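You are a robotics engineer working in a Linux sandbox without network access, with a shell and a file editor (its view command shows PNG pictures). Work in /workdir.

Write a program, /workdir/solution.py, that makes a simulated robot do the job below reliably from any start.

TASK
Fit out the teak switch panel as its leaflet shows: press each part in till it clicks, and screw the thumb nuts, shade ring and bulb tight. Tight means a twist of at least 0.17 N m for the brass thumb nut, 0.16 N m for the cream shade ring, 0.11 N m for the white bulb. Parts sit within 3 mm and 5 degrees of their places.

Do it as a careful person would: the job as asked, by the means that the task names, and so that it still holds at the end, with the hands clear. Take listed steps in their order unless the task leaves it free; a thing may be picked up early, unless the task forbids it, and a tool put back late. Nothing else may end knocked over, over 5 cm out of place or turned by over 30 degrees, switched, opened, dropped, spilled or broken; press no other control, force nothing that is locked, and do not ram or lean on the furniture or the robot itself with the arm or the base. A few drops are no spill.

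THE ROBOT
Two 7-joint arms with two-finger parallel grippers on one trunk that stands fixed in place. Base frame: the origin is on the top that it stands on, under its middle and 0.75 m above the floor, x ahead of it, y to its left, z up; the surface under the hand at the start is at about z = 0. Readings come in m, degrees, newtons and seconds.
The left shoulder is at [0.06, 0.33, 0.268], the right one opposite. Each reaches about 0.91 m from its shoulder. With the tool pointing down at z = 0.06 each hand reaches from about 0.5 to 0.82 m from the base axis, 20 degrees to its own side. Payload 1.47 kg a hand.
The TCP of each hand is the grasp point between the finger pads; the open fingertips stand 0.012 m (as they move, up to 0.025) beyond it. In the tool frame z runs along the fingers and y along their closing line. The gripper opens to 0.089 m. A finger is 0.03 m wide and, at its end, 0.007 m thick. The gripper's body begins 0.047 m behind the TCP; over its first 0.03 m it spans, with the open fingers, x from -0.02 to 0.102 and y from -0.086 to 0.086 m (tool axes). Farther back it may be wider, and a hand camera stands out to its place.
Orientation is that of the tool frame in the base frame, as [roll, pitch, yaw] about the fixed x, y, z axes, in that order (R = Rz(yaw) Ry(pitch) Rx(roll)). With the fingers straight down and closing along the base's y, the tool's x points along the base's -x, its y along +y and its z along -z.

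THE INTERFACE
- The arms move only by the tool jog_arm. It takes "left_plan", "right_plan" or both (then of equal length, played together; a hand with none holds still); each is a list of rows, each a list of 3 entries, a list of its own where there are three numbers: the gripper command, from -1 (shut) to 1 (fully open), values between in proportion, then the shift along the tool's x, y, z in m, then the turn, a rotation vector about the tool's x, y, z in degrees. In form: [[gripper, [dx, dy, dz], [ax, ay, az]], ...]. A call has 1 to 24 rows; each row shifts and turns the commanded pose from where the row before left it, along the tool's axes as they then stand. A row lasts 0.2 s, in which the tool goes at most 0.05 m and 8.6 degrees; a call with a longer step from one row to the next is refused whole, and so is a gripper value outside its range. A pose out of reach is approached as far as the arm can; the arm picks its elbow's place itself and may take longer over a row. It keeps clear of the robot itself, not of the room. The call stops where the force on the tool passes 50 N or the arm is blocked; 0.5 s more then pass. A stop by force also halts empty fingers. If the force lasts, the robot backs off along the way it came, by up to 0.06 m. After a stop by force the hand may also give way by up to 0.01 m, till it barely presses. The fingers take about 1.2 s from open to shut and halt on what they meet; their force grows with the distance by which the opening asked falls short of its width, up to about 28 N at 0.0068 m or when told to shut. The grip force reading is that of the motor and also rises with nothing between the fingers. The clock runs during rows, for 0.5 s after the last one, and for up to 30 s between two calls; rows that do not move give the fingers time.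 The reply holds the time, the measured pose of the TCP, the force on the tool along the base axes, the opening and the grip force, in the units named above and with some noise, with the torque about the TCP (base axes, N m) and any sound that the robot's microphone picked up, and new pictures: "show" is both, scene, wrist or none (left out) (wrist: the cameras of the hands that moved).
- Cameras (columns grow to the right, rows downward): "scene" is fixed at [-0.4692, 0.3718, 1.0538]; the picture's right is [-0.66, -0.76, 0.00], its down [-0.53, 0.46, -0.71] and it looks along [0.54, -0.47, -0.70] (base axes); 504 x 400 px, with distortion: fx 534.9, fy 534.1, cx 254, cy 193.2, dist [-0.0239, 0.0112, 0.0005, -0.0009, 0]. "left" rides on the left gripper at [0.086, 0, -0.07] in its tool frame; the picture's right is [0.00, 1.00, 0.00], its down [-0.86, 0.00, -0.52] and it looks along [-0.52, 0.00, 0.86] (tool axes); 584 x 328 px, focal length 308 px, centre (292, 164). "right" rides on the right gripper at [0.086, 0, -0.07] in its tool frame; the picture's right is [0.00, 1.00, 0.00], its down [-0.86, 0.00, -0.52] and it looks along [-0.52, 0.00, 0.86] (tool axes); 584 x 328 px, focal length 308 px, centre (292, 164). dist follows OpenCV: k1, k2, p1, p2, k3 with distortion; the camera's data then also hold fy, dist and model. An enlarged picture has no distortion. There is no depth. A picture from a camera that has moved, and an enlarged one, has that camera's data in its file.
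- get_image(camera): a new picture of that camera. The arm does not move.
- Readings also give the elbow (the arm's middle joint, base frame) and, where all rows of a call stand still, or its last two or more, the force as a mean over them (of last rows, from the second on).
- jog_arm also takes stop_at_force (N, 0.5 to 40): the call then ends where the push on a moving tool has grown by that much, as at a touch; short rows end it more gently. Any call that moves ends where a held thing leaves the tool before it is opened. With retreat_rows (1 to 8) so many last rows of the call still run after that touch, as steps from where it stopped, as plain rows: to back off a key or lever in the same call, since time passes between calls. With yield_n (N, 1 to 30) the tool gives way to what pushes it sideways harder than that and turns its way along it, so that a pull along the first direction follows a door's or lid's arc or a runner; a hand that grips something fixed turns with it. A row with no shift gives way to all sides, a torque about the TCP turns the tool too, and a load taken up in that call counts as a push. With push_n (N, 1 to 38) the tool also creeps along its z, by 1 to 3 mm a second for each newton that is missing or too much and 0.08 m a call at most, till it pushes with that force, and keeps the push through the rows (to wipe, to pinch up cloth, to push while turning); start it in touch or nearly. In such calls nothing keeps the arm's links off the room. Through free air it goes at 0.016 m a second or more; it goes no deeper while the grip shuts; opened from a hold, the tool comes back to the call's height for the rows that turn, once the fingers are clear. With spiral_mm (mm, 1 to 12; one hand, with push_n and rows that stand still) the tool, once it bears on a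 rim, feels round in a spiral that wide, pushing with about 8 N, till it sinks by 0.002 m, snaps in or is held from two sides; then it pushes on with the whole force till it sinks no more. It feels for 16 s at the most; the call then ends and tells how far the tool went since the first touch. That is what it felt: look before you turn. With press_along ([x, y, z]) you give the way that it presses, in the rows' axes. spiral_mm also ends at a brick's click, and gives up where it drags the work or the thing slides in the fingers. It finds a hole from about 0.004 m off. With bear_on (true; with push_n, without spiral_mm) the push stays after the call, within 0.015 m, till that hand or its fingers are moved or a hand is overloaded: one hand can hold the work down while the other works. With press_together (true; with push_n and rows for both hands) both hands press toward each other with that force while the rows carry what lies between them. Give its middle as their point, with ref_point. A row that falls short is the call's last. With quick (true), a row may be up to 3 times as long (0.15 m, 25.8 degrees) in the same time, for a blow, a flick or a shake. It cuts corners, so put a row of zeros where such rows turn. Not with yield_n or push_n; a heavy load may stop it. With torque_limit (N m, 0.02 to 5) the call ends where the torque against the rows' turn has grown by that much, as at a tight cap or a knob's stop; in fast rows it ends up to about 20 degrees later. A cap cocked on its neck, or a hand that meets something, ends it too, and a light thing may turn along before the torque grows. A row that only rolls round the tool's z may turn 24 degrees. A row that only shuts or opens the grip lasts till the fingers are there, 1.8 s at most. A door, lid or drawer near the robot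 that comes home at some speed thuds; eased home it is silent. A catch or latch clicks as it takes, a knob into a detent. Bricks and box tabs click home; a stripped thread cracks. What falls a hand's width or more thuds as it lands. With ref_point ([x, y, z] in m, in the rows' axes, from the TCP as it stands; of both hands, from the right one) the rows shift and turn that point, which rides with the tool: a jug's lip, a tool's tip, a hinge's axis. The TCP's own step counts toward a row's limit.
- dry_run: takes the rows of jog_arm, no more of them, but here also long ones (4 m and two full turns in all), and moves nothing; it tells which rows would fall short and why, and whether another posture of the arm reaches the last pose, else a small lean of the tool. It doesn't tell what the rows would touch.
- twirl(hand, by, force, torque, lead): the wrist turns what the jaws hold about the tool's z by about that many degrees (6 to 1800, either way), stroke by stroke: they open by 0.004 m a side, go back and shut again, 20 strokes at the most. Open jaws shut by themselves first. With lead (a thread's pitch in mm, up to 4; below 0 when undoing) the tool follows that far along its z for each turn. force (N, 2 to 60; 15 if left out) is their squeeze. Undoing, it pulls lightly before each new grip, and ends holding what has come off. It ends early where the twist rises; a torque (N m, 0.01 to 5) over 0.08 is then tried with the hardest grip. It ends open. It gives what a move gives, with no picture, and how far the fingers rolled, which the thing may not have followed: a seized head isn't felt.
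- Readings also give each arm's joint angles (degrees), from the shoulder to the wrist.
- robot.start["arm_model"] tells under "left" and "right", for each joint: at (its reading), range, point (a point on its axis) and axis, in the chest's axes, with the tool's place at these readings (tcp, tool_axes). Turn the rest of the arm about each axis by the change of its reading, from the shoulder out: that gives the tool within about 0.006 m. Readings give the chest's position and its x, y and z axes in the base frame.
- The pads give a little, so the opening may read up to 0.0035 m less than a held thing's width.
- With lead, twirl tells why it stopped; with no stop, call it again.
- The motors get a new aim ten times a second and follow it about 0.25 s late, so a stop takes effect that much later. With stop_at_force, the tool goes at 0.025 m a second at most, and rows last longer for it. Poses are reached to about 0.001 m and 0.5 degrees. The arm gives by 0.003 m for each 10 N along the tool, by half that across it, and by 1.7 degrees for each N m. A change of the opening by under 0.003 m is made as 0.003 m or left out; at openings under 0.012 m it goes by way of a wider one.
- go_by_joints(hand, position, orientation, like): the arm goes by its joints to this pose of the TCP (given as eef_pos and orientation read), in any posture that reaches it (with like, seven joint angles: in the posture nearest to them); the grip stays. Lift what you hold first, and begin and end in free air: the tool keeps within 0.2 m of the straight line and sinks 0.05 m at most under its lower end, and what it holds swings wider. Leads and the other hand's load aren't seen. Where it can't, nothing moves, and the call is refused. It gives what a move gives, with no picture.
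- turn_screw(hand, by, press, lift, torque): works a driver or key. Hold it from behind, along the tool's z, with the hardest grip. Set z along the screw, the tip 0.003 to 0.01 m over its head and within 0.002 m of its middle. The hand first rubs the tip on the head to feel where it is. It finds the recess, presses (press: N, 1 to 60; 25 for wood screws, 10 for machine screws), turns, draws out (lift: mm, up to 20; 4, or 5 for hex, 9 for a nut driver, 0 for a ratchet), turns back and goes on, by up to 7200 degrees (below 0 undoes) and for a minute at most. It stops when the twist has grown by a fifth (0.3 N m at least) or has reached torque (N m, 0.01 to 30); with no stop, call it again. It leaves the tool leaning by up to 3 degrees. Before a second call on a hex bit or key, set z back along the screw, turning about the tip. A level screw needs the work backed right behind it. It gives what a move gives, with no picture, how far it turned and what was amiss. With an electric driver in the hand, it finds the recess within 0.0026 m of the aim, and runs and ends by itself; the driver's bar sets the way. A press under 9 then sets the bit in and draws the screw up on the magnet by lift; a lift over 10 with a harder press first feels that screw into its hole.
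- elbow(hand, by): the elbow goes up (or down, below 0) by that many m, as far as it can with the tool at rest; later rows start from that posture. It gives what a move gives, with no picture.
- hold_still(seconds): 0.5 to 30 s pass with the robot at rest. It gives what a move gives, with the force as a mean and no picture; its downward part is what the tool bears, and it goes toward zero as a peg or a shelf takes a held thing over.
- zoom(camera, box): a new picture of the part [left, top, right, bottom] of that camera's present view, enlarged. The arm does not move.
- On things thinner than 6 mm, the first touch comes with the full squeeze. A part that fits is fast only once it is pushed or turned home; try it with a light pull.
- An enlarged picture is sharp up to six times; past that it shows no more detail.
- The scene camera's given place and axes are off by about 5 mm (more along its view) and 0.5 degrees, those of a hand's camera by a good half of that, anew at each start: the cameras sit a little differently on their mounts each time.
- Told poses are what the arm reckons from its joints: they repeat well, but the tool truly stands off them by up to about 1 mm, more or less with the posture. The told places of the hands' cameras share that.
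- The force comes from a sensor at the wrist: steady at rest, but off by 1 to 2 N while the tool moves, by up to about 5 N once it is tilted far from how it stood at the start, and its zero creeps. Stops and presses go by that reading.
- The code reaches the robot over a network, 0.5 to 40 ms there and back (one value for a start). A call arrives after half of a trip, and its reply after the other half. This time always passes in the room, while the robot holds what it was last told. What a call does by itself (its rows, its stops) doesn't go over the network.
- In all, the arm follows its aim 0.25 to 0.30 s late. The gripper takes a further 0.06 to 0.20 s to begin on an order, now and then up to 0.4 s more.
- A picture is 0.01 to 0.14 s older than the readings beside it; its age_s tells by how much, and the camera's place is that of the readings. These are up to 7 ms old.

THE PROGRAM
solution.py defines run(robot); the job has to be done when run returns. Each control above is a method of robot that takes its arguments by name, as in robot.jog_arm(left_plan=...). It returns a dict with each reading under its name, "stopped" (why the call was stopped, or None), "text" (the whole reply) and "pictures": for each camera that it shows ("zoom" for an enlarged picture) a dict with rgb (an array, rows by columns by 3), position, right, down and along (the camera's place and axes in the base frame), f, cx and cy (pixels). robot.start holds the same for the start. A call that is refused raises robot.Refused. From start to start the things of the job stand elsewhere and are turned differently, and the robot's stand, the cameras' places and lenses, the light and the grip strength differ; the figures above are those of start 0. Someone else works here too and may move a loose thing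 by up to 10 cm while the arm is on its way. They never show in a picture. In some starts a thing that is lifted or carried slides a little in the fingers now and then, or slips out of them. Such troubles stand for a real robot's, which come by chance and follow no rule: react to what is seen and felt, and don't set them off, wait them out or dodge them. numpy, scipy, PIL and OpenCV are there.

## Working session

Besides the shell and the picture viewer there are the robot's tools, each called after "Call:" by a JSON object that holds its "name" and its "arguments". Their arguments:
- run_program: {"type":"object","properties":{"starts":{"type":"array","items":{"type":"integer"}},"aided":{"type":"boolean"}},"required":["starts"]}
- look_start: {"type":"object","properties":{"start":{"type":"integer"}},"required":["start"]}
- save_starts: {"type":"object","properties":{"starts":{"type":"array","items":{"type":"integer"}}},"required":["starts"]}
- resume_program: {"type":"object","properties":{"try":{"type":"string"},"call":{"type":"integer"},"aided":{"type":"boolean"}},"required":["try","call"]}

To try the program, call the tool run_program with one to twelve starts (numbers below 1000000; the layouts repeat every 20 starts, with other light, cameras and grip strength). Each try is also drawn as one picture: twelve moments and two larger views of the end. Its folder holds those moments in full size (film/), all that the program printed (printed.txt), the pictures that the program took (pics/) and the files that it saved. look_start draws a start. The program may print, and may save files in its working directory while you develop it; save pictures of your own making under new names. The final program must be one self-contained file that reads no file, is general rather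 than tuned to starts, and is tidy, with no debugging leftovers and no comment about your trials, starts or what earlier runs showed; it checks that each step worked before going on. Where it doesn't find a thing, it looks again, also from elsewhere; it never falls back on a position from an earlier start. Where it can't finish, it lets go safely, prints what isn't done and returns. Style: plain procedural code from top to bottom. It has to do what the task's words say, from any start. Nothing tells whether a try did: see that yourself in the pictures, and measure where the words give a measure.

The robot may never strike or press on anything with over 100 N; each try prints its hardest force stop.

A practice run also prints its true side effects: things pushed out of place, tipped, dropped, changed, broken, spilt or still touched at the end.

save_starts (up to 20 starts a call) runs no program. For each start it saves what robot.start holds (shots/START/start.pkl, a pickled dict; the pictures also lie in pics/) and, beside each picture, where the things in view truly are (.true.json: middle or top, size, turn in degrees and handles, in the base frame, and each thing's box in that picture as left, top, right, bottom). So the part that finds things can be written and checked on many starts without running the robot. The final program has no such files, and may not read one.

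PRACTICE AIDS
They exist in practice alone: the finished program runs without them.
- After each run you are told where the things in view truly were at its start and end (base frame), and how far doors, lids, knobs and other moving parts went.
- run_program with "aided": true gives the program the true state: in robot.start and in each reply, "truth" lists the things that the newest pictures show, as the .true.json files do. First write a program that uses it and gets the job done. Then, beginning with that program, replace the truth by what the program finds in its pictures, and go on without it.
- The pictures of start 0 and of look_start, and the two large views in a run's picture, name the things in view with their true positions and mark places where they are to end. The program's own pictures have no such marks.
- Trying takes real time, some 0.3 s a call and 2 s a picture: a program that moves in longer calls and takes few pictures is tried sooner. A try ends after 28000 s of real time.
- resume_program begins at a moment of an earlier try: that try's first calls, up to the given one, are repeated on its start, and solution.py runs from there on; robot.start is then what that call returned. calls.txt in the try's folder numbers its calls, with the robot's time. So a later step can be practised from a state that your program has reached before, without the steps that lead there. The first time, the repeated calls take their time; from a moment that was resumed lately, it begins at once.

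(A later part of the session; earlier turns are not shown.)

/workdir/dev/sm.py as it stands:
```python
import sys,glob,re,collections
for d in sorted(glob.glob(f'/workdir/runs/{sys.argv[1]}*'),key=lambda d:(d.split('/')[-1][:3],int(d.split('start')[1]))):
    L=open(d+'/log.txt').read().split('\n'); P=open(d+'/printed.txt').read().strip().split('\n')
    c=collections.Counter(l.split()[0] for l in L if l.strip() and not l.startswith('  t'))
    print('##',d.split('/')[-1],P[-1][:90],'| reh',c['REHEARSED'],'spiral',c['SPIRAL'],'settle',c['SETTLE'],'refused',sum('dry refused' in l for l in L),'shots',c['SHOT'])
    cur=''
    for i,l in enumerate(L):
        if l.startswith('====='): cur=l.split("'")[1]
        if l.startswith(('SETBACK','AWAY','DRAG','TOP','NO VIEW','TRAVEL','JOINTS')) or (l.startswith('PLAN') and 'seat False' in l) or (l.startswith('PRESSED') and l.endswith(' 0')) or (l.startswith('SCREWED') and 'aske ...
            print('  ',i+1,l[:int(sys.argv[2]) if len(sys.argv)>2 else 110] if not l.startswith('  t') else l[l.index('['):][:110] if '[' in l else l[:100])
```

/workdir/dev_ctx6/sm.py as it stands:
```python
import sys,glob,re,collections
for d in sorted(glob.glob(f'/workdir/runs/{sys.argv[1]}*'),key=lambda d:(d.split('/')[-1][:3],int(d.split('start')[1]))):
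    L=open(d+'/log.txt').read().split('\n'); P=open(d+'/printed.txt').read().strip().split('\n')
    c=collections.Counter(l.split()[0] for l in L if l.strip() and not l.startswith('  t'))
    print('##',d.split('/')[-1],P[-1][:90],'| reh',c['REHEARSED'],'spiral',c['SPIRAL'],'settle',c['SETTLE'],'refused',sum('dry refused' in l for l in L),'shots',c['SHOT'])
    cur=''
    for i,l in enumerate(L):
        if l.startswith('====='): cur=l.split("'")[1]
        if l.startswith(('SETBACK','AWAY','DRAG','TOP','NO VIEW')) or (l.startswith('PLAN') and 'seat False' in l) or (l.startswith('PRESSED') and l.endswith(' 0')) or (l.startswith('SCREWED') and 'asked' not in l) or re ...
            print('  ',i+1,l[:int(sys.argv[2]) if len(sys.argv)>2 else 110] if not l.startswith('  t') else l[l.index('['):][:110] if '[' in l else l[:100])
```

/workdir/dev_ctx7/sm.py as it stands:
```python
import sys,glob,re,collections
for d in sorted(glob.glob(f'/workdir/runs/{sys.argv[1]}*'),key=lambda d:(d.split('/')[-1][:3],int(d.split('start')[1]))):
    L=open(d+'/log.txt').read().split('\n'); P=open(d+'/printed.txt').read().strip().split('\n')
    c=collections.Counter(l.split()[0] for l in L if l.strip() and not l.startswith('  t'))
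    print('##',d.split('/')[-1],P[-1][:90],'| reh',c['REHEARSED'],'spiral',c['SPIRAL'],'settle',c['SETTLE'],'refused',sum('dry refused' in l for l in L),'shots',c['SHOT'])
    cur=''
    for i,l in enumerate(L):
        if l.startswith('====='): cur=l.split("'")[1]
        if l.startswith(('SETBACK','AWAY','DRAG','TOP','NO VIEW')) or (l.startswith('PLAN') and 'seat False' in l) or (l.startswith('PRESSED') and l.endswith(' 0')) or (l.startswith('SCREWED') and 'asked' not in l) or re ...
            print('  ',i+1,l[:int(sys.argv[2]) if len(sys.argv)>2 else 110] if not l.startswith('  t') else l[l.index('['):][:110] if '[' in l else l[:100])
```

Call:
{"name": "run_program", "arguments": {"starts": [110,11,13,14,15,16,19,117], "aided": true}}

```text
start 110: the program ran to its end; ended at 3417 s after 2387 calls; force stops 0; side effects: none; picture: runs/036_start110/film.png
truly, at the start (base frame, m): teak board middle [0.292, -0.258, 0.034], turned -88.0 degrees; cream cover strip middle [0.425, -0.22, 0.005], turned -90.0 degrees; red indicator module middle [0.363, -0.032, 0.022], turned 115.0 degrees; white switch module middle [0.057, -0.201, 0.022], turned -26.0 degrees; white switch module middle [0.115, -0.011, 0.022], turned -34.0 degrees; brown switch module middle [0.239, 0.117, 0.022], turned -51.0 degrees; white switch module middle [0.192, 0.188, 0.022], turned -50.0 degrees; brown switch module middle [0.111, -0.11, 0.022], turned -36.0 degrees; black bell push module middle [0.381, 0.025, 0.022], turned 63.0 degrees; brass thumb nut middle [0.33, 0.087, 0.009], turned 126.0 degrees; brass thumb nut middle [0.463, 0.2, 0.009], turned -151.0 degrees; porcelain fuse carrier middle [0.066, 0.162, 0.022], turned 102.0 degrees; porcelain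 fuse carrier middle [0.293, -0.036, 0.022], turned -75.0 degrees; white socket module middle [0.152, -0.426, 0.015], turned -95.0 degrees; brown socket module middle [0.19, -0.664, 0.015], turned -24.0 degrees; black charger middle [0.433, -0.35, 0.02], turned -32.0 degrees
truly, at the end (base frame, m): teak board middle [0.292, -0.257, 0.034], turned -88.0 degrees; cream cover strip middle [0.247, -0.229, 0.051], turned -88.0 degrees; red indicator module middle [0.244, -0.141, 0.037], turned 91.0 degrees; white switch module middle [0.248, -0.257, 0.038], turned -88.0 degrees; white switch module middle [0.245, -0.17, 0.037], turned -88.0 degrees; brown switch module middle [0.248, -0.286, 0.037], turned -88.0 degrees; white switch module middle [0.246, -0.199, 0.038], turned -88.0 degrees; brown switch module middle [0.247, -0.228, 0.037], turned -88.0 degrees; black bell push module middle [0.249, -0.315, 0.037], turned 91.0 degrees; brass thumb nut middle [0.243, -0.115, 0.065], turned 108.0 degrees; brass thumb nut middle [0.25, -0.341, 0.065], turned -163.0 degrees; porcelain fuse carrier middle [0.328, -0.161, 0.038], turned -88.0 degrees; porcelain fuse carrier middle [0.327, -0.121, 0.038], turned -88.0 degrees; white socket module middle [0.329, -0.218, 0.031], turned 92.0 degrees; brown socket module middle [0.331, -0.282, 0.031], turned 92.0 degrees; black charger middle [0.305, -0.623, 0.011], turned -91.0 degrees
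knob: no fingertip gets to the knob
knob: no fingertip gets to the knob
knob: no fingertip gets to the knob
knob: no fingertip gets to the knob
knob: no fingertip gets to the knob
knob: no fingertip gets to the knob
knob: no fingertip gets to the knob
knob: no fingertip gets to the knob
knob: no fingertip gets to the knob
knob: no fingertip gets to the knob
knob: no fingertip gets to the knob
knob: no fingertip gets to the knob
knob: no fingertip gets to the knob
knob: no fingertip gets to the knob
Not done: knob, charger, night light

start 11: the program ran to its end; ended at 1025 s after 1102 calls; force stops 0; side effects: none; picture: runs/036_start11/film.png
truly, at the start (base frame, m): teak board middle [0.257, -0.354, 0.034], turned -88.0 degrees; cream cover strip middle [0.393, -0.325, 0.005], turned 89.0 degrees; red indicator module middle [0.386, 0.085, 0.022], turned -131.0 degrees; white switch module middle [0.201, -0.086, 0.022], turned 67.0 degrees; brown switch module middle [0.526, 0.054, 0.022], turned 144.0 degrees; white switch module middle [0.347, -0.119, 0.022], turned 39.0 degrees; brown switch module middle [0.262, -0.023, 0.022], turned -103.0 degrees; black bell push module middle [0.177, 0.046, 0.022], turned -56.0 degrees; brass thumb nut middle [0.457, -0.106, 0.009], turned -12.0 degrees; brass thumb nut middle [0.514, -0.034, 0.009], turned 77.0 degrees; porcelain fuse carrier middle [0.366, -0.033, 0.022], turned 133.0 degrees; white socket module middle [0.123, -0.648, 0.015], turned 160.0 degrees; brown socket module middle [0.022, -0.677, 0.015], turned 29.0 degrees; black charger middle [0.516, -0.655, 0.011], turned -136.0 degrees; green night light middle [0.363, -0.613, 0.031], turned 110.0 degrees; grey regulator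 module middle [0.079, -0.472, 0.021], turned 112.0 degrees
truly, at the end (base frame, m): teak board middle [0.257, -0.354, 0.034], turned -88.0 degrees; cream cover strip middle [0.393, -0.325, 0.005], turned 89.0 degrees; red indicator module middle [0.209, -0.239, 0.037], turned 92.0 degrees; white switch module middle [0.211, -0.297, 0.037], turned 92.0 degrees; white switch module middle [0.321, 0.073, 0.022], turned 60.0 degrees; brown switch module middle [0.212, -0.326, 0.037], turned 91.0 degrees; white switch module middle [0.21, -0.268, 0.037], turned 92.0 degrees; brown switch module middle [0.214, -0.384, 0.037], turned 92.0 degrees; black bell push module middle [0.215, -0.413, 0.038], turned 92.0 degrees; brass thumb nut middle [0.457, -0.106, 0.009], turned -12.0 degrees; brass thumb nut middle [0.514, -0.034, 0.009], turned 77.0 degrees; porcelain fuse carrier middle [0.097, -0.063, 0.022], turned -79.0 degrees; porcelain fuse carrier middle [0.366, -0.033, 0.022], turned 133.0 degrees; white socket module middle [0.123, -0.648, 0.015], turned 160.0 degrees; brown socket module middle [0.022, -0.677, 0.015], turned 29.0 degrees; black charger middle [0.516, -0.655, 0.011], turned -136.0 degrees
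brown module: there is no way for the arm
brown module: there is no way for the arm
white module: there is no way for the arm
white module: there is no way for the arm
white module: there is no way for the arm
white module: there is no way for the arm
white module: there is no way for the arm
white module: there is no way for the arm
white module: there is no way for the arm
white module: there is no way for the arm
white module: there is no way for the arm
white module: there is no way for the arm
white module: there is no way for the arm
white module: there is no way for the arm
white module: there is no way for the arm
Not done: white module, cover strip, thumb nut, thumb nut, fuse carrier, fuse carrier, white socket, brown socket, shade ring, regulator, bulb, knob, charger, night light

start 13: the program ran to its end; ended at 1518 s after 754 calls; force stops 0; side effects: none; picture: runs/036_start13/film.png
truly, at the start (base frame, m): teak board middle [0.292, -0.222, 0.034], turned -87.0 degrees; cream cover strip middle [0.425, -0.22, 0.005], turned -90.0 degrees; red indicator module middle [0.129, 0.208, 0.022], turned 120.0 degrees; white switch module middle [0.261, 0.114, 0.022], turned -66.0 degrees; white switch module middle [0.37, 0.105, 0.022], turned -26.0 degrees; brown switch module middle [0.18, 0.149, 0.022], turned -86.0 degrees; white switch module middle [0.132, -0.189, 0.022], turned -13.0 degrees; brown switch module middle [0.222, 0.2, 0.022], turned -120.0 degrees; black bell push module middle [0.196, 0.001, 0.022], turned 3.0 degrees; brass thumb nut middle [0.086, -0.251, 0.009], turned 116.0 degrees; brass thumb nut middle [0.084, -0.158, 0.009], turned -74.0 degrees; porcelain fuse carrier middle [0.105, -0.013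, 0.022], turned -102.0 degrees; porcelain fuse carrier middle [0.381, 0.034, 0.022], turned -174.0 degrees; brown socket module middle [0.343, -0.65, 0.015], turned -174.0 degrees; black charger middle [0.255, -0.684, 0.011], turned 79.0 degrees; green night light middle [0.514, -0.534, 0.031], turned 109.0 degrees
truly, at the end (base frame, m): teak board middle [0.292, -0.222, 0.034], turned -87.0 degrees; cream cover strip middle [0.245, -0.195, 0.051], turned -87.0 degrees; red indicator module middle [0.241, -0.108, 0.037], turned -87.0 degrees; white switch module middle [0.247, -0.224, 0.037], turned -87.0 degrees; white switch module middle [0.242, -0.137, 0.037], turned 93.0 degrees; brown switch module middle [0.249, -0.253, 0.038], turned -87.0 degrees; white switch module middle [0.244, -0.166, 0.038], turned -87.0 degrees; brown switch module middle [0.245, -0.195, 0.038], turned -87.0 degrees; black bell push module middle [0.25, -0.281, 0.037], turned -87.0 degrees; brass thumb nut middle [0.086, -0.251, 0.009], turned 116.0 degrees; brass thumb nut middle [0.251, -0.307, 0.065], turned 84.0 degrees; porcelain fuse carrier middle [0.105, -0.013, 0.022], turned -102.0 degrees; porcelain fuse carrier middle [0.381, 0.034, 0.022], turned -174.0 degrees; brown socket module middle [0.343, -0.65, 0.015], turned -174.0 degrees; black charger middle [0.255, -0.684, 0.011], turned 79.0 degrees; green night light middle [0.514, -0.534, 0.031], turned 109.0 degrees
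white module: the fingers didn't get the white module
thumb nut: no fingertip gets to the thumb nut
thumb nut: no fingertip gets to the thumb nut
thumb nut: no fingertip gets to the thumb nut
thumb nut: no fingertip gets to the thumb nut
thumb nut: no fingertip gets to the thumb nut
thumb nut: no fingertip gets to the thumb nut
thumb nut: no fingertip gets to the thumb nut
thumb nut: no fingertip gets to the thumb nut
thumb nut: no fingertip gets to the thumb nut
thumb nut: no fingertip gets to the thumb nut
thumb nut: no fingertip gets to the thumb nut
thumb nut: no fingertip gets to the thumb nut
thumb nut: no fingertip gets to the thumb nut
thumb nut: no fingertip gets to the thumb nut
thumb nut: no fingertip gets to the thumb nut
thumb nut: no fingertip gets to the thumb nut
thumb nut: no fingertip gets to the thumb nut
thumb nut: no fingertip gets to the thumb nut
thumb nut: no fingertip gets to the thumb nut
Not done: thumb nut, fuse carrier, fuse carrier, white socket, brown socket, shade ring, regulator, bulb, knob, charger, night light

start 14: the program ran to its end; ended at 2438 s after 1841 calls; force stops 0; side effects: none; picture: runs/036_start14/film.png
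truly, at the start (base frame, m): teak board middle [0.278, -0.15, 0.034], turned -89.0 degrees; cream cover strip middle [0.423, -0.206, 0.005], turned -99.0 degrees; red indicator module middle [0.346, 0.058, 0.022], turned -119.0 degrees; white switch module middle [0.252, 0.31, 0.022], turned 41.0 degrees; white switch module middle [0.425, 0.101, 0.022], turned -94.0 degrees; brown switch module middle [0.086, 0.034, 0.022], turned -73.0 degrees; white switch module middle [0.152, 0.238, 0.022], turned 17.0 degrees; brown switch module middle [0.568, 0.15, 0.022], turned 110.0 degrees; black bell push module middle [0.153, 0.062, 0.022], turned 101.0 degrees; brass thumb nut middle [0.107, -0.075, 0.009], turned -76.0 degrees; brass thumb nut middle [0.272, 0.051, 0.009], turned -49.0 degrees; porcelain fuse carrier middle [0.378, 0.262, 0.022], turned -63.0 degrees; porcelain fuse carrier middle [0.241, 0.154, 0.022], turned -148.0 degrees; white socket module middle [0.138, -0.208, 0.015], turned -33.0 degrees; brown socket module middle [0.239, -0.514, 0.015], turned -165.0 degrees; black charger middle [0.422, -0.033, 0.011], turned 74.0 degrees
truly, at the end (base frame, m): teak board middle [0.277, -0.149, 0.034], turned -90.0 degrees; cream cover strip middle [0.232, -0.12, 0.051], turned -90.0 degrees; red indicator module middle [0.232, -0.033, 0.037], turned -90.0 degrees; white switch module middle [0.232, -0.091, 0.038], turned -90.0 degrees; white switch module middle [0.232, -0.062, 0.037], turned -90.0 degrees; brown switch module middle [0.233, -0.178, 0.038], turned -90.0 degrees; white switch module middle [0.233, -0.149, 0.037], turned 90.0 degrees; brown switch module middle [0.233, -0.12, 0.037], turned 90.0 degrees; black bell push module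 middle [0.233, -0.207, 0.037], turned 90.0 degrees; brass thumb nut middle [0.232, -0.007, 0.065], turned -103.0 degrees; brass thumb nut middle [0.233, -0.233, 0.065], turned 10.0 degrees; porcelain fuse carrier middle [0.315, -0.054, 0.038], turned -89.0 degrees; porcelain fuse carrier middle [0.315, -0.014, 0.038], turned -90.0 degrees; white socket module middle [0.315, -0.111, 0.031], turned -90.0 degrees; brown socket module middle [0.315, -0.175, 0.031], turned -90.0 degrees; black charger middle [0.315, -0.111, 0.06], turned -90.0 degrees
brown module: the fingers didn't get the brown module
night light: the part has slid too far for its seat
night light: the part has slid too far for its seat
night light: the part has slid too far for its seat
All parts are fitted.

start 15: the program ran to its end; ended at 1745 s after 1162 calls; force stops 0; side effects: none; picture: runs/036_start15/film.png
truly, at the start (base frame, m): teak board middle [0.281, -0.299, 0.034], turned 89.0 degrees; cream cover strip middle [0.422, -0.278, 0.005], turned -91.0 degrees; red indicator module middle [0.169, -0.01, 0.022], turned -47.0 degrees; white switch module middle [0.104, -0.195, 0.022], turned 81.0 degrees; white switch module middle [0.45, -0.062, 0.022], turned -16.0 degrees; brown switch module middle [0.393, 0.084, 0.022], turned 106.0 degrees; white switch module middle [0.228, 0.125, 0.022], turned -93.0 degrees; brown switch module middle [0.151, -0.256, 0.022], turned 51.0 degrees; black bell push module middle [0.254, 0.035, 0.022], turned -114.0 degrees; brass thumb nut middle [0.228, -0.08, 0.009], turned -119.0 degrees; brass thumb nut middle [0.569, -0.012, 0.009], turned 49.0 degrees; porcelain fuse carrier middle [0.08, -0.066, 0.022], turned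 -134.0 degrees; porcelain fuse carrier middle [0.362, -0.038, 0.022], turned -137.0 degrees; brown socket module middle [0.348, -0.557, 0.015], turned -73.0 degrees; green night light middle [0.437, -0.389, 0.041], turned -78.0 degrees; grey regulator module middle [0.3, -0.747, 0.021], turned -88.0 degrees
truly, at the end (base frame, m): teak board middle [0.279, -0.295, 0.034], turned 89.0 degrees; cream cover strip middle [0.323, -0.326, 0.051], turned -91.0 degrees; red indicator module middle [0.323, -0.413, 0.037], turned 89.0 degrees; white switch module middle [0.323, -0.355, 0.038], turned 89.0 degrees; white switch module middle [0.323, -0.384, 0.038], turned -91.0 degrees; brown switch module middle [0.325, -0.268, 0.038], turned 89.0 degrees; white switch module middle [0.324, -0.297, 0.038], turned 90.0 degrees; brown switch module middle [0.324, -0.326, 0.037], turned 89.0 degrees; black bell push module middle [0.325, -0.239, 0.038], turned -91.0 degrees; brass thumb nut middle [0.322, -0.439, 0.065], turned 164.0 degrees; brass thumb nut middle [0.325, -0.213, 0.065], turned -97.0 degrees; porcelain fuse carrier middle [0.24, -0.39, 0.038], turned -91.0 degrees; porcelain fuse carrier middle [0.239, -0.43, 0.038], turned 89.0 degrees; white socket module middle [0.24, -0.333, 0.031], turned -91.0 degrees; brown socket module middle [0.241, -0.269, 0.031], turned 89.0 degrees; black charger middle [0.24, -0.333, 0.06], turned -91.0 degrees
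All parts are fitted.

start 16: the program ran to its end; ended at 3081 s after 2728 calls; force stops 0; side effects: none; picture: runs/036_start16/film.png
truly, at the start (base frame, m): teak board middle [0.277, -0.258, 0.034], turned -89.0 degrees; cream cover strip middle [0.425, -0.197, 0.005], turned -93.0 degrees; red indicator module middle [0.052, -0.242, 0.022], turned 46.0 degrees; white switch module middle [0.436, 0.117, 0.022], turned -77.0 degrees; white switch module middle [0.059, 0.151, 0.022], turned -39.0 degrees; brown switch module middle [0.365, 0.089, 0.022], turned 85.0 degrees; white switch module middle [0.295, -0.02, 0.022], turned -15.0 degrees; brown switch module middle [0.124, 0.225, 0.022], turned 129.0 degrees; black bell push module middle [0.423, 0.024, 0.022], turned 68.0 degrees; brass thumb nut middle [0.61, 0.018, 0.009], turned -67.0 degrees; brass thumb nut middle [0.271, 0.203, 0.009], turned -57.0 degrees; porcelain fuse carrier middle [0.16, 0.013, 0.022], turned 82.0 degrees; porcelain fuse carrier middle [0.238, 0.072, 0.022], turned -144.0 degrees; white socket module middle [0.13, -0.223, 0.015], turned -13.0 degrees; brown socket module middle [0.479, -0.517, 0.015], turned 42.0 degrees; black charger middle [0.36, -0.574, 0.011], turned -174.0 degrees
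truly, at the end (base frame, m): teak board middle [0.277, -0.259, 0.034], turned -89.0 degrees; cream cover strip middle [0.425, -0.197, 0.005], turned -93.0 degrees; red indicator module middle [0.052, -0.242, 0.022], turned 46.0 degrees; white switch module middle [0.231, -0.201, 0.037], turned -88.0 degrees; white switch module middle [0.232, -0.259, 0.038], turned -89.0 degrees; brown switch module middle [0.231, -0.23, 0.037], turned 91.0 degrees; white switch module middle [0.23, -0.172, 0.037], turned 92.0 degrees; brown switch module middle [0.233, -0.288, 0.037], turned -88.0 degrees; black bell push module middle [0.234, -0.317, 0.037], turned 91.0 degrees; brass thumb nut middle [0.61, 0.018, 0.009], turned -67.0 degrees; brass thumb nut middle [0.271, 0.203, 0.009], turned -57.0 degrees; porcelain fuse carrier middle [0.16, 0.013, 0.022], turned 82.0 degrees; porcelain fuse carrier middle [0.238, 0.072, 0.022], turned -144.0 degrees; white socket module middle [0.13, -0.223, 0.015], turned -13.0 degrees; brown socket module middle [0.479, -0.517, 0.015], turned 42.0 degrees; black charger middle [0.36, -0.574, 0.011], turned -174.0 degrees
red module: no fingertip gets to the red module
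red module: no fingertip gets to the red module
red module: no fingertip gets to the red module
red module: no fingertip gets to the red module
red module: no fingertip gets to the red module
red module: no fingertip gets to the red module
red module: no fingertip gets to the red module
red module: no fingertip gets to the red module
red module: no fingertip gets to the red module
red module: no fingertip gets to the red module
red module: no fingertip gets to the red module
red module: no fingertip gets to the red module
red module: no fingertip gets to the red module
red module: no fingertip gets to the red module
bell module: the fingers didn't get the bell module
Not done: red module, cover strip, thumb nut, thumb nut, fuse carrier, fuse carrier, white socket, brown socket, shade ring, regulator, bulb, knob, charger, night light

start 19: the program ran to its end; ended at 2100 s after 1592 calls; force stops 0; side effects: none; picture: runs/036_start19/film.png
truly, at the start (base frame, m): teak board middle [0.275, -0.35, 0.034], turned -90.0 degrees; cream cover strip middle [0.405, -0.305, 0.005], turned -88.0 degrees; red indicator module middle [0.094, -0.069, 0.022], turned -105.0 degrees; white switch module middle [0.458, 0.002, 0.022], turned -90.0 degrees; white switch module middle [0.291, -0.04, 0.022], turned -79.0 degrees; brown switch module middle [0.354, 0.121, 0.022], turned 124.0 degrees; white switch module middle [0.09, -0.179, 0.022], turned 116.0 degrees; brown switch module middle [0.156, 0.157, 0.022], turned 70.0 degrees; black bell push module middle [0.132, 0.042, 0.022], turned -147.0 degrees; brass thumb nut middle [0.59, -0.032, 0.009], turned 145.0 degrees; brass thumb nut middle [0.307, 0.012, 0.009], turned -104.0 degrees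; porcelain fuse carrier middle [0.199, -0.05, 0.022], turned -119.0 degrees; porcelain fuse carrier middle [0.385, -0.087, 0.022], turned 39.0 degrees; white socket module middle [0.283, -0.556, 0.015], turned 174.0 degrees; brown socket module middle [0.302, -0.652, 0.015], turned -4.0 degrees; grey regulator module middle [0.339, -0.747, 0.021], turned 123.0 degrees
truly, at the end (base frame, m): teak board middle [0.275, -0.349, 0.034], turned -90.0 degrees; cream cover strip middle [0.231, -0.319, 0.051], turned -90.0 degrees; red indicator module middle [0.231, -0.232, 0.037], turned -90.0 degrees; white switch module middle [0.231, -0.29, 0.037], turned -91.0 degrees; white switch module middle [0.231, -0.261, 0.037], turned -90.0 degrees; brown switch module middle [0.231, -0.319, 0.037], turned 90.0 degrees; white switch module middle [0.23, -0.348, 0.037], turned 90.0 degrees; brown switch module middle [0.23, -0.377, 0.037], turned -90.0 degrees; black bell push module middle [0.23, -0.406, 0.038], turned -91.0 degrees; brass thumb nut middle [0.231, -0.206, 0.065], turned -56.0 degrees; brass thumb nut middle [0.23, -0.432, 0.065], turned 119.0 degrees; porcelain fuse carrier middle [0.313, -0.254, 0.038], turned 90.0 degrees; porcelain fuse carrier middle [0.314, -0.214, 0.038], turned 90.0 degrees; white socket module middle [0.313, -0.311, 0.031], turned -90.0 degrees; brown socket module middle [0.313, -0.375, 0.031], turned -90.0 degrees; black charger middle [0.313, -0.312, 0.061], turned -90.0 degrees
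brown module: the fingers didn't get the brown module
white module: there is no way for the arm
bell module: there is no way for the arm
bell module: there is no way for the arm
bell module: there is no way for the arm
bell module: there is no way for the arm
bell module: there is no way for the arm
bell module: there is no way for the arm
bell module: there is no way for the arm
bell module: there is no way for the arm
All parts are fitted.

start 117: the program ran to its end; ended at 1825 s after 1205 calls; force stops 0; side effects: none; picture: runs/036_start117/film.png
truly, at the start (base frame, m): teak board middle [0.296, -0.381, 0.034], turned -89.0 degrees; cream cover strip middle [0.445, -0.352, 0.005], turned -89.0 degrees; red indicator module middle [0.109, 0.05, 0.022], turned 16.0 degrees; white switch module middle [0.483, -0.063, 0.022], turned 47.0 degrees; white switch module middle [0.278, 0.074, 0.022], turned -45.0 degrees; white switch module middle [0.175, 0.061, 0.022], turned 154.0 degrees; brown switch module middle [0.231, 0.145, 0.022], turned 140.0 degrees; black bell push module middle [0.155, -0.143, 0.022], turned -125.0 degrees; brass thumb nut middle [0.447, 0.097, 0.009], turned 16.0 degrees; porcelain fuse carrier middle [0.354, -0.149, 0.022], turned -29.0 degrees; porcelain fuse carrier middle [0.35, -0.064, 0.022], turned -43.0 degrees; white socket module middle [0.235, -0.668, 0.015], turned 29.0 degrees; brown socket module middle [0.12, -0.541, 0.015], turned 3.0 degrees; black charger middle [0.45, -0.541, 0.011], turned -106.0 degrees; green night light middle [0.217, -0.59, 0.031], turned -134.0 degrees; grey regulator module middle [0.22, -0.748, 0.021], turned 107.0 degrees
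truly, at the end (base frame, m): teak board middle [0.296, -0.38, 0.034], turned -89.0 degrees; cream cover strip middle [0.25, -0.351, 0.051], turned -89.0 degrees; white switch module middle [0.249, -0.293, 0.037], turned 91.0 degrees; brown switch module middle [0.25, -0.351, 0.037], turned 91.0 degrees; white switch module middle [0.251, -0.38, 0.037], turned 92.0 degrees; brown switch module middle [0.251, -0.409, 0.038], turned 91.0 degrees; black bell push module middle [0.252, -0.438, 0.038], turned 91.0 degrees; brass thumb nut middle [0.252, -0.464, 0.065], turned -69.0 degrees; porcelain fuse carrier middle [0.331, -0.245, 0.038], turned -88.0 degrees; porcelain fuse carrier middle [0.332, -0.285, 0.038], turned -89.0 degrees; white socket module middle [0.333, -0.342, 0.031], turned 91.0 degrees; brown socket module middle [0.334, -0.405, 0.031], turned -89.0 degrees; black charger middle [0.333, -0.341, 0.06], turned -89.0 degrees; green night light middle [0.334, -0.405, 0.061], turned 91.0 degrees; grey regulator module middle [0.253, -0.515, 0.036], turned 91.0 degrees; black regulator knob middle [0.253, -0.515, 0.056], turned 117.0 degrees
fuse carrier: the fingers didn't get the fuse carrier
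All parts are fitted.
```

```bash
cd /workdir/dev; python3 sm.py 036_start11 170 | head -60; cat ../runs/036*/log.txt | grep '^   dry' | sed -E 's/[-0-9.]+/N/g; s/row N(, N)*/row N/' | cut -c1-190 | sort | uniq -c | sort -rn | head -12
```

```text
## 036_start11 Not done: white module, cover strip, thumb nut, thumb nut, fuse carrier, fuse carrier, whi | reh 25 spiral 0 settle 6 refused 0 shots 93
   353 JOINTS REFUSED it found no way there; nothing moved
   355 JOINTS REFUSED it found no way there; nothing moved
   359 TRAVEL no descent
   360 SETBACK brown module there is no way for the arm
   391 JOINTS REFUSED it found no way there; nothing moved
   393 JOINTS REFUSED it found no way there; nothing moved
   397 TRAVEL no descent
   398 SETBACK brown module there is no way for the arm
   482 PLAN white module right seat False c5.5 w24 o40 s22/22 a0 [ 0.062 -0.236  0.022] [ 0.297 -0.11   0.   ]
   529 JOINTS REFUSED it found no way there; nothing moved
   531 JOINTS REFUSED it found no way there; nothing moved
   533 JOINTS REFUSED it found no way there; nothing moved
   537 TRAVEL no descent
   538 JOINTS REFUSED it found no way there; nothing moved
   539 SETBACK white module there is no way for the arm
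   570 JOINTS REFUSED it found no way there; nothing moved
   572 JOINTS REFUSED it found no way there; nothing moved
   574 JOINTS REFUSED it found no way there; nothing moved
   578 TRAVEL no descent
   579 SETBACK white module there is no way for the arm
   610 JOINTS REFUSED it found no way there; nothing moved
   612 JOINTS REFUSED it found no way there; nothing moved
   614 JOINTS REFUSED it found no way there; nothing moved
   618 TRAVEL no descent
   619 JOINTS REFUSED it found no way there; nothing moved
   620 SETBACK white module there is no way for the arm
   654 JOINTS REFUSED it found no way there; nothing moved
   656 JOINTS REFUSED it found no way there; nothing moved
   658 JOINTS REFUSED it found no way there; nothing moved
   660 JOINTS REFUSED it found no way there; nothing moved
   661 TRAVEL no swing
   664 JOINTS REFUSED it found no way there; nothing moved
   665 JOINTS REFUSED it found no way there; nothing moved
   666 JOINTS REFUSED it found no way there; nothing moved
   667 JOINTS REFUSED it found no way there; nothing moved
   668 SETBACK white module there is no way for the arm
   700 JOINTS REFUSED it found no way there; nothing moved
   702 JOINTS REFUSED it found no way there; nothing moved
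   704 JOINTS REFUSED it found no way there; nothing moved
   708 TRAVEL no descent
   709 SETBACK white module there is no way for the arm
   740 JOINTS REFUSED it found no way there; nothing moved
   742 JOINTS REFUSED it found no way there; nothing moved
   744 JOINTS REFUSED it found no way there; nothing moved
   748 TRAVEL no descent
   749 JOINTS REFUSED it found no way there; nothing moved
   750 SETBACK white module there is no way for the arm
   782 JOINTS REFUSED it found no way there; nothing moved
   784 JOINTS REFUSED it found no way there; nothing moved
   788 TRAVEL no descent
   789 JOINTS REFUSED it found no way there; nothing moved
   790 SETBACK white module there is no way for the arm
   821 JOINTS REFUSED it found no way there; nothing moved
   823 JOINTS REFUSED it found no way there; nothing moved
   825 JOINTS REFUSED it found no way there; nothing moved
   829 TRAVEL no descent
   830 SETBACK white module there is no way for the arm
   861 JOINTS REFUSED it found no way there; nothing moved
   863 JOINTS REFUSED it found no way there; nothing moved
     21    dry N right hand would fall short: row N (row N: the arm would meet the robot's body; short by N m and N degrees; another posture of the arm reaches the last pose)
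     17    dry N left hand would fall short: row N (row N: the arm would meet the other arm; short by N m and N degrees; another posture of the arm reaches the last pose)
     10    dry N left hand would fall short: row N (row N: the arm would meet the other arm; short by N m and N degrees; no clear posture reaches the last pose from here; it does with the tool turne
      3    dry N left hand would fall short: row N (row N: the arm is stretched; short by N m and N degrees; no clear posture reaches the last pose from here; it does with the tool turned by [N, N, 
      2    dry N left hand would fall short: row N (row N: the arm would meet the other arm; short by N m and N degrees; no clear posture reaches the last pose from here)
      1    dry N right hand would fall short: row N (row N: the arm would meet the other arm; short by N m and N degrees; another posture of the arm reaches the last pose)
      1    dry N left hand would fall short: row N (row N: the arm would meet the robot's body; short by N m and N degrees; another posture of the arm reaches the last pose)
```

```bash
cd /workdir/runs; sed -n '338,361p;518,540p' 036_start11/log.txt | cut -c1-230; for s in 110 13 16 19 14 15 117; do echo $s $(grep -c "JOINTS REF" 036_start$s/log.txt) $(grep -c "JOINTS OFF" 036_start$s/log.txt) $(grep -c "no descent" 036_start$s/log.txt) $(grep -c "no swing" 036_start$s/log.txt); done; cat 036*/log.txt | grep "JOINTS REF" | sort | uniq -c
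```

```text
SPOT [ 0.516 -0.028  0.015] ('thumb nut', 0.64)
LOOK brown module [0.525 0.053 0.022] [('brown module', 0.59, 1.0, [1.0, 1.0, -0.0], [])]
  t240 jog l 517.1 91.7 141.9 | 179.9 -30.9 -79.8 F 0.2 -0.5 0.3 T 0.10 0.03 -0.01 g 0.0393 0.0 q 18 8 2 128 47 37 -96   
REHEARSED left 4.0 True
  t242 go_ l 526.5 53.8 150.3 | 180.0 0.1 -35.1 F 0.2 -0.2 0.2 T 0.03 0.05 0.00 g 0.0393 0.1 q 36 18 -6 107 2 55 -6   
  t243 jog l 526.3 53.9 133.9 | 180.0 0.1 -35.2 F 0.0 -0.2 0.1 T 0.03 0.02 0.00 g 0.0393 0.1 q 36 20 -6 108 3 53 -6   
PLAN brown module left seat True c4.0 w23 o39 s0/0 a0 [0.527 0.054 0.022] [ 0.212 -0.326  0.015]
  t244 jog l 526.4 53.9 134.0 | 180.0 0.1 -35.2 F 0.0 -0.3 0.1 T 0.03 0.02 0.01 g 0.0393 0.0 q 36 20 -6 108 3 53 -6   
SHOT 31
HOVER brown module sure 0.46 share 0.58 [-0.976  0.465  0.   ] 0.1
  t245 jog l 525.4 54.2 90.2 | 180.0 0.1 -35.2 F 0.2 -0.3 -0.1 T 0.04 0.03 0.00 g 0.0393 0.0 q 36 23 -6 110 3 47 -7   
  t247 jog l 525.9 54.4 58.0 | 180.0 0.2 -35.2 F 0.0 -0.4 0.2 T 0.06 0.00 0.00 g 0.0393 0.0 q 36 27 -5 111 4 42 -7 {'stop_at_force': 5}  
  t248 jog l 526.0 54.3 58.1 | 180.0 0.1 -35.2 F 0.0 -0.3 0.3 T 0.04 -0.03 0.00 g 0.0229 28.0 q 36 27 -5 111 4 42 -7   
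  t250 jog l 525.3 54.4 107.8 | -180.0 -0.2 -35.2 F 0.1 -0.3 -0.1 T 0.05 0.02 0.01 g 0.0229 27.6 q 36 21 -5 110 3 49 -6   
  t250 jog l 525.2 54.7 150.5 | -180.0 -0.2 -35.2 F 0.0 -0.4 0.0 T 0.06 0.00 0.00 g 0.0229 28.2 q 36 18 -5 107 2 55 -6   
JOINTS REFUSED it found no way there; nothing moved
  t252 jog l 525.4 54.9 209.8 | -180.0 -0.1 -35.1 F 0.1 -0.4 -0.1 T 0.06 0.03 -0.01 g 0.0229 28.3 q 35 14 -5 102 1 64 -6   
JOINTS REFUSED it found no way there; nothing moved
  t253 jog l 525.2 55.0 280.5 | -180.0 -0.1 -35.2 F 0.2 -0.5 -0.2 T 0.06 0.04 0.00 g 0.0229 27.9 q 35 12 -5 93 1 74 -5   
  t255 go_ l 192.7 -249.2 280.4 | -180.0 -0.1 -88.0 F -0.2 -0.3 0.1 T 0.05 -0.02 0.00 g 0.0229 27.2 q 81 24 -5 77 2 79 -12   
   dry 2 left hand would fall short: row 1, 2 (row 1: the arm would meet the other arm; short by 0.029 m and 0.0 degrees; another posture of the arm reaches the last pose)
TRAVEL no descent
SETBACK brown module there is no way for the arm
  t256 jog l 194.2 -249.1 280.4 | 179.9 0.1 -87.9 F 0.0 -0.4 -0.2 T 0.06 0.02 0.00 g 0.0229 27.6 q 81 24 -5 76 2 80 -12   
  t418 go_ l 290.9 -95.8 210.0 | 180.0 -12.1 -60.1 F -0.2 -0.3 -0.1 T 0.03 -0.04 0.01 g 0.0397 0.1 q 35 -4 26 128 2 44 -0   
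  t420 jog l 290.9 -96.0 134.8 | 180.0 -12.1 -60.1 F -0.1 -0.3 0.1 T 0.05 -0.01 0.02 g 0.0397 0.1 q 35 4 26 134 -3 31 4   
PLAN white module left seat True c4.4 w23 o39 s12/12 a0 [ 0.298 -0.109  0.022] [ 0.213 -0.355  0.015]
  t421 jog l 290.9 -96.1 134.8 | 180.0 -12.1 -60.1 F -0.3 -0.3 0.1 T 0.05 -0.03 0.02 g 0.0397 0.1 q 35 4 26 134 -3 31 4   
SHOT 45
HOVER white module sure 0.60 share 0.62 [-0.106 -0.406  0.   ] 0.2
  t422 jog l 294.1 -105.2 91.7 | 180.0 -12.0 -60.1 F -0.5 0.1 0.0 T -0.01 -0.05 0.03 g 0.0397 0.1 q 37 11 24 133 -11 25 10   
  t424 jog l 297.9 -111.0 60.3 | 180.0 -12.1 -60.1 F -0.2 -0.4 -0.2 T 0.06 -0.02 0.00 g 0.0397 0.0 q 39 17 21 132 -17 21 14 {'stop_at_force': 5}  
  t425 jog l 297.7 -110.8 60.5 | 180.0 -12.1 -60.1 F -0.2 -0.4 0.4 T 0.04 -0.02 0.00 g 0.0229 28.1 q 39 17 21 132 -17 21 14   
  t426 jog l 297.7 -110.9 110.5 | 180.0 -12.1 -60.1 F -0.3 -0.4 -0.5 T 0.04 -0.03 0.02 g 0.0229 27.8 q 36 10 26 131 -9 28 8   
  t427 jog l 297.5 -110.2 150.4 | 180.0 -12.1 -60.1 F -0.2 -0.4 -0.3 T 0.06 -0.03 0.02 g 0.0229 28.0 q 35 5 27 130 -4 34 5   
JOINTS REFUSED it found no way there; nothing moved
  t429 jog l 298.0 -110.9 210.2 | 180.0 -12.1 -60.1 F -0.2 -0.5 -0.4 T 0.07 -0.03 0.01 g 0.0229 27.9 q 34 -1 27 125 0 44 1   
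JOINTS REFUSED it found no way there; nothing moved
  t430 jog l 298.0 -111.1 279.8 | 180.0 -12.1 -60.1 F -0.4 -0.4 -0.3 T 0.04 -0.05 0.01 g 0.0229 28.1 q 34 -5 27 117 3 56 -0   
JOINTS REFUSED it found no way there; nothing moved
  t431 jog l 297.7 -111.1 349.8 | 180.0 -12.1 -60.1 F -0.2 -0.2 -0.6 T 0.02 -0.02 0.00 g 0.0229 27.8 q 34 -6 26 106 3 67 -1   
  t433 go_ l 211.1 -309.5 345.6 | -179.9 -12.0 -87.6 F -0.4 -0.8 -0.3 T 0.11 -0.05 0.01 g 0.0229 27.6 q 74 29 3 62 1 77 -11   
   dry 2 left hand would fall short: row 1, 2 (row 1: the arm would meet the other arm; short by 0.122 m and 0.0 degrees; another posture of the arm reaches the last pose)
TRAVEL no descent
JOINTS REFUSED it found no way there; nothing moved
SETBACK white module there is no way for the arm
  t435 jog l 211.4 -309.1 345.7 | -179.9 -12.0 -87.6 F -0.2 -0.4 -0.5 T 0.06 -0.03 0.01 g 0.0229 28.0 q 74 29 3 62 1 78 -11   
110 0 2 20 1
13 0 0 0 0
16 21 0 0 336
19 47 4 5 6
14 3 4 2 4
15 0 1 0 0
117 0 5 0 0
    131 JOINTS REFUSED it found no way there; nothing moved
```

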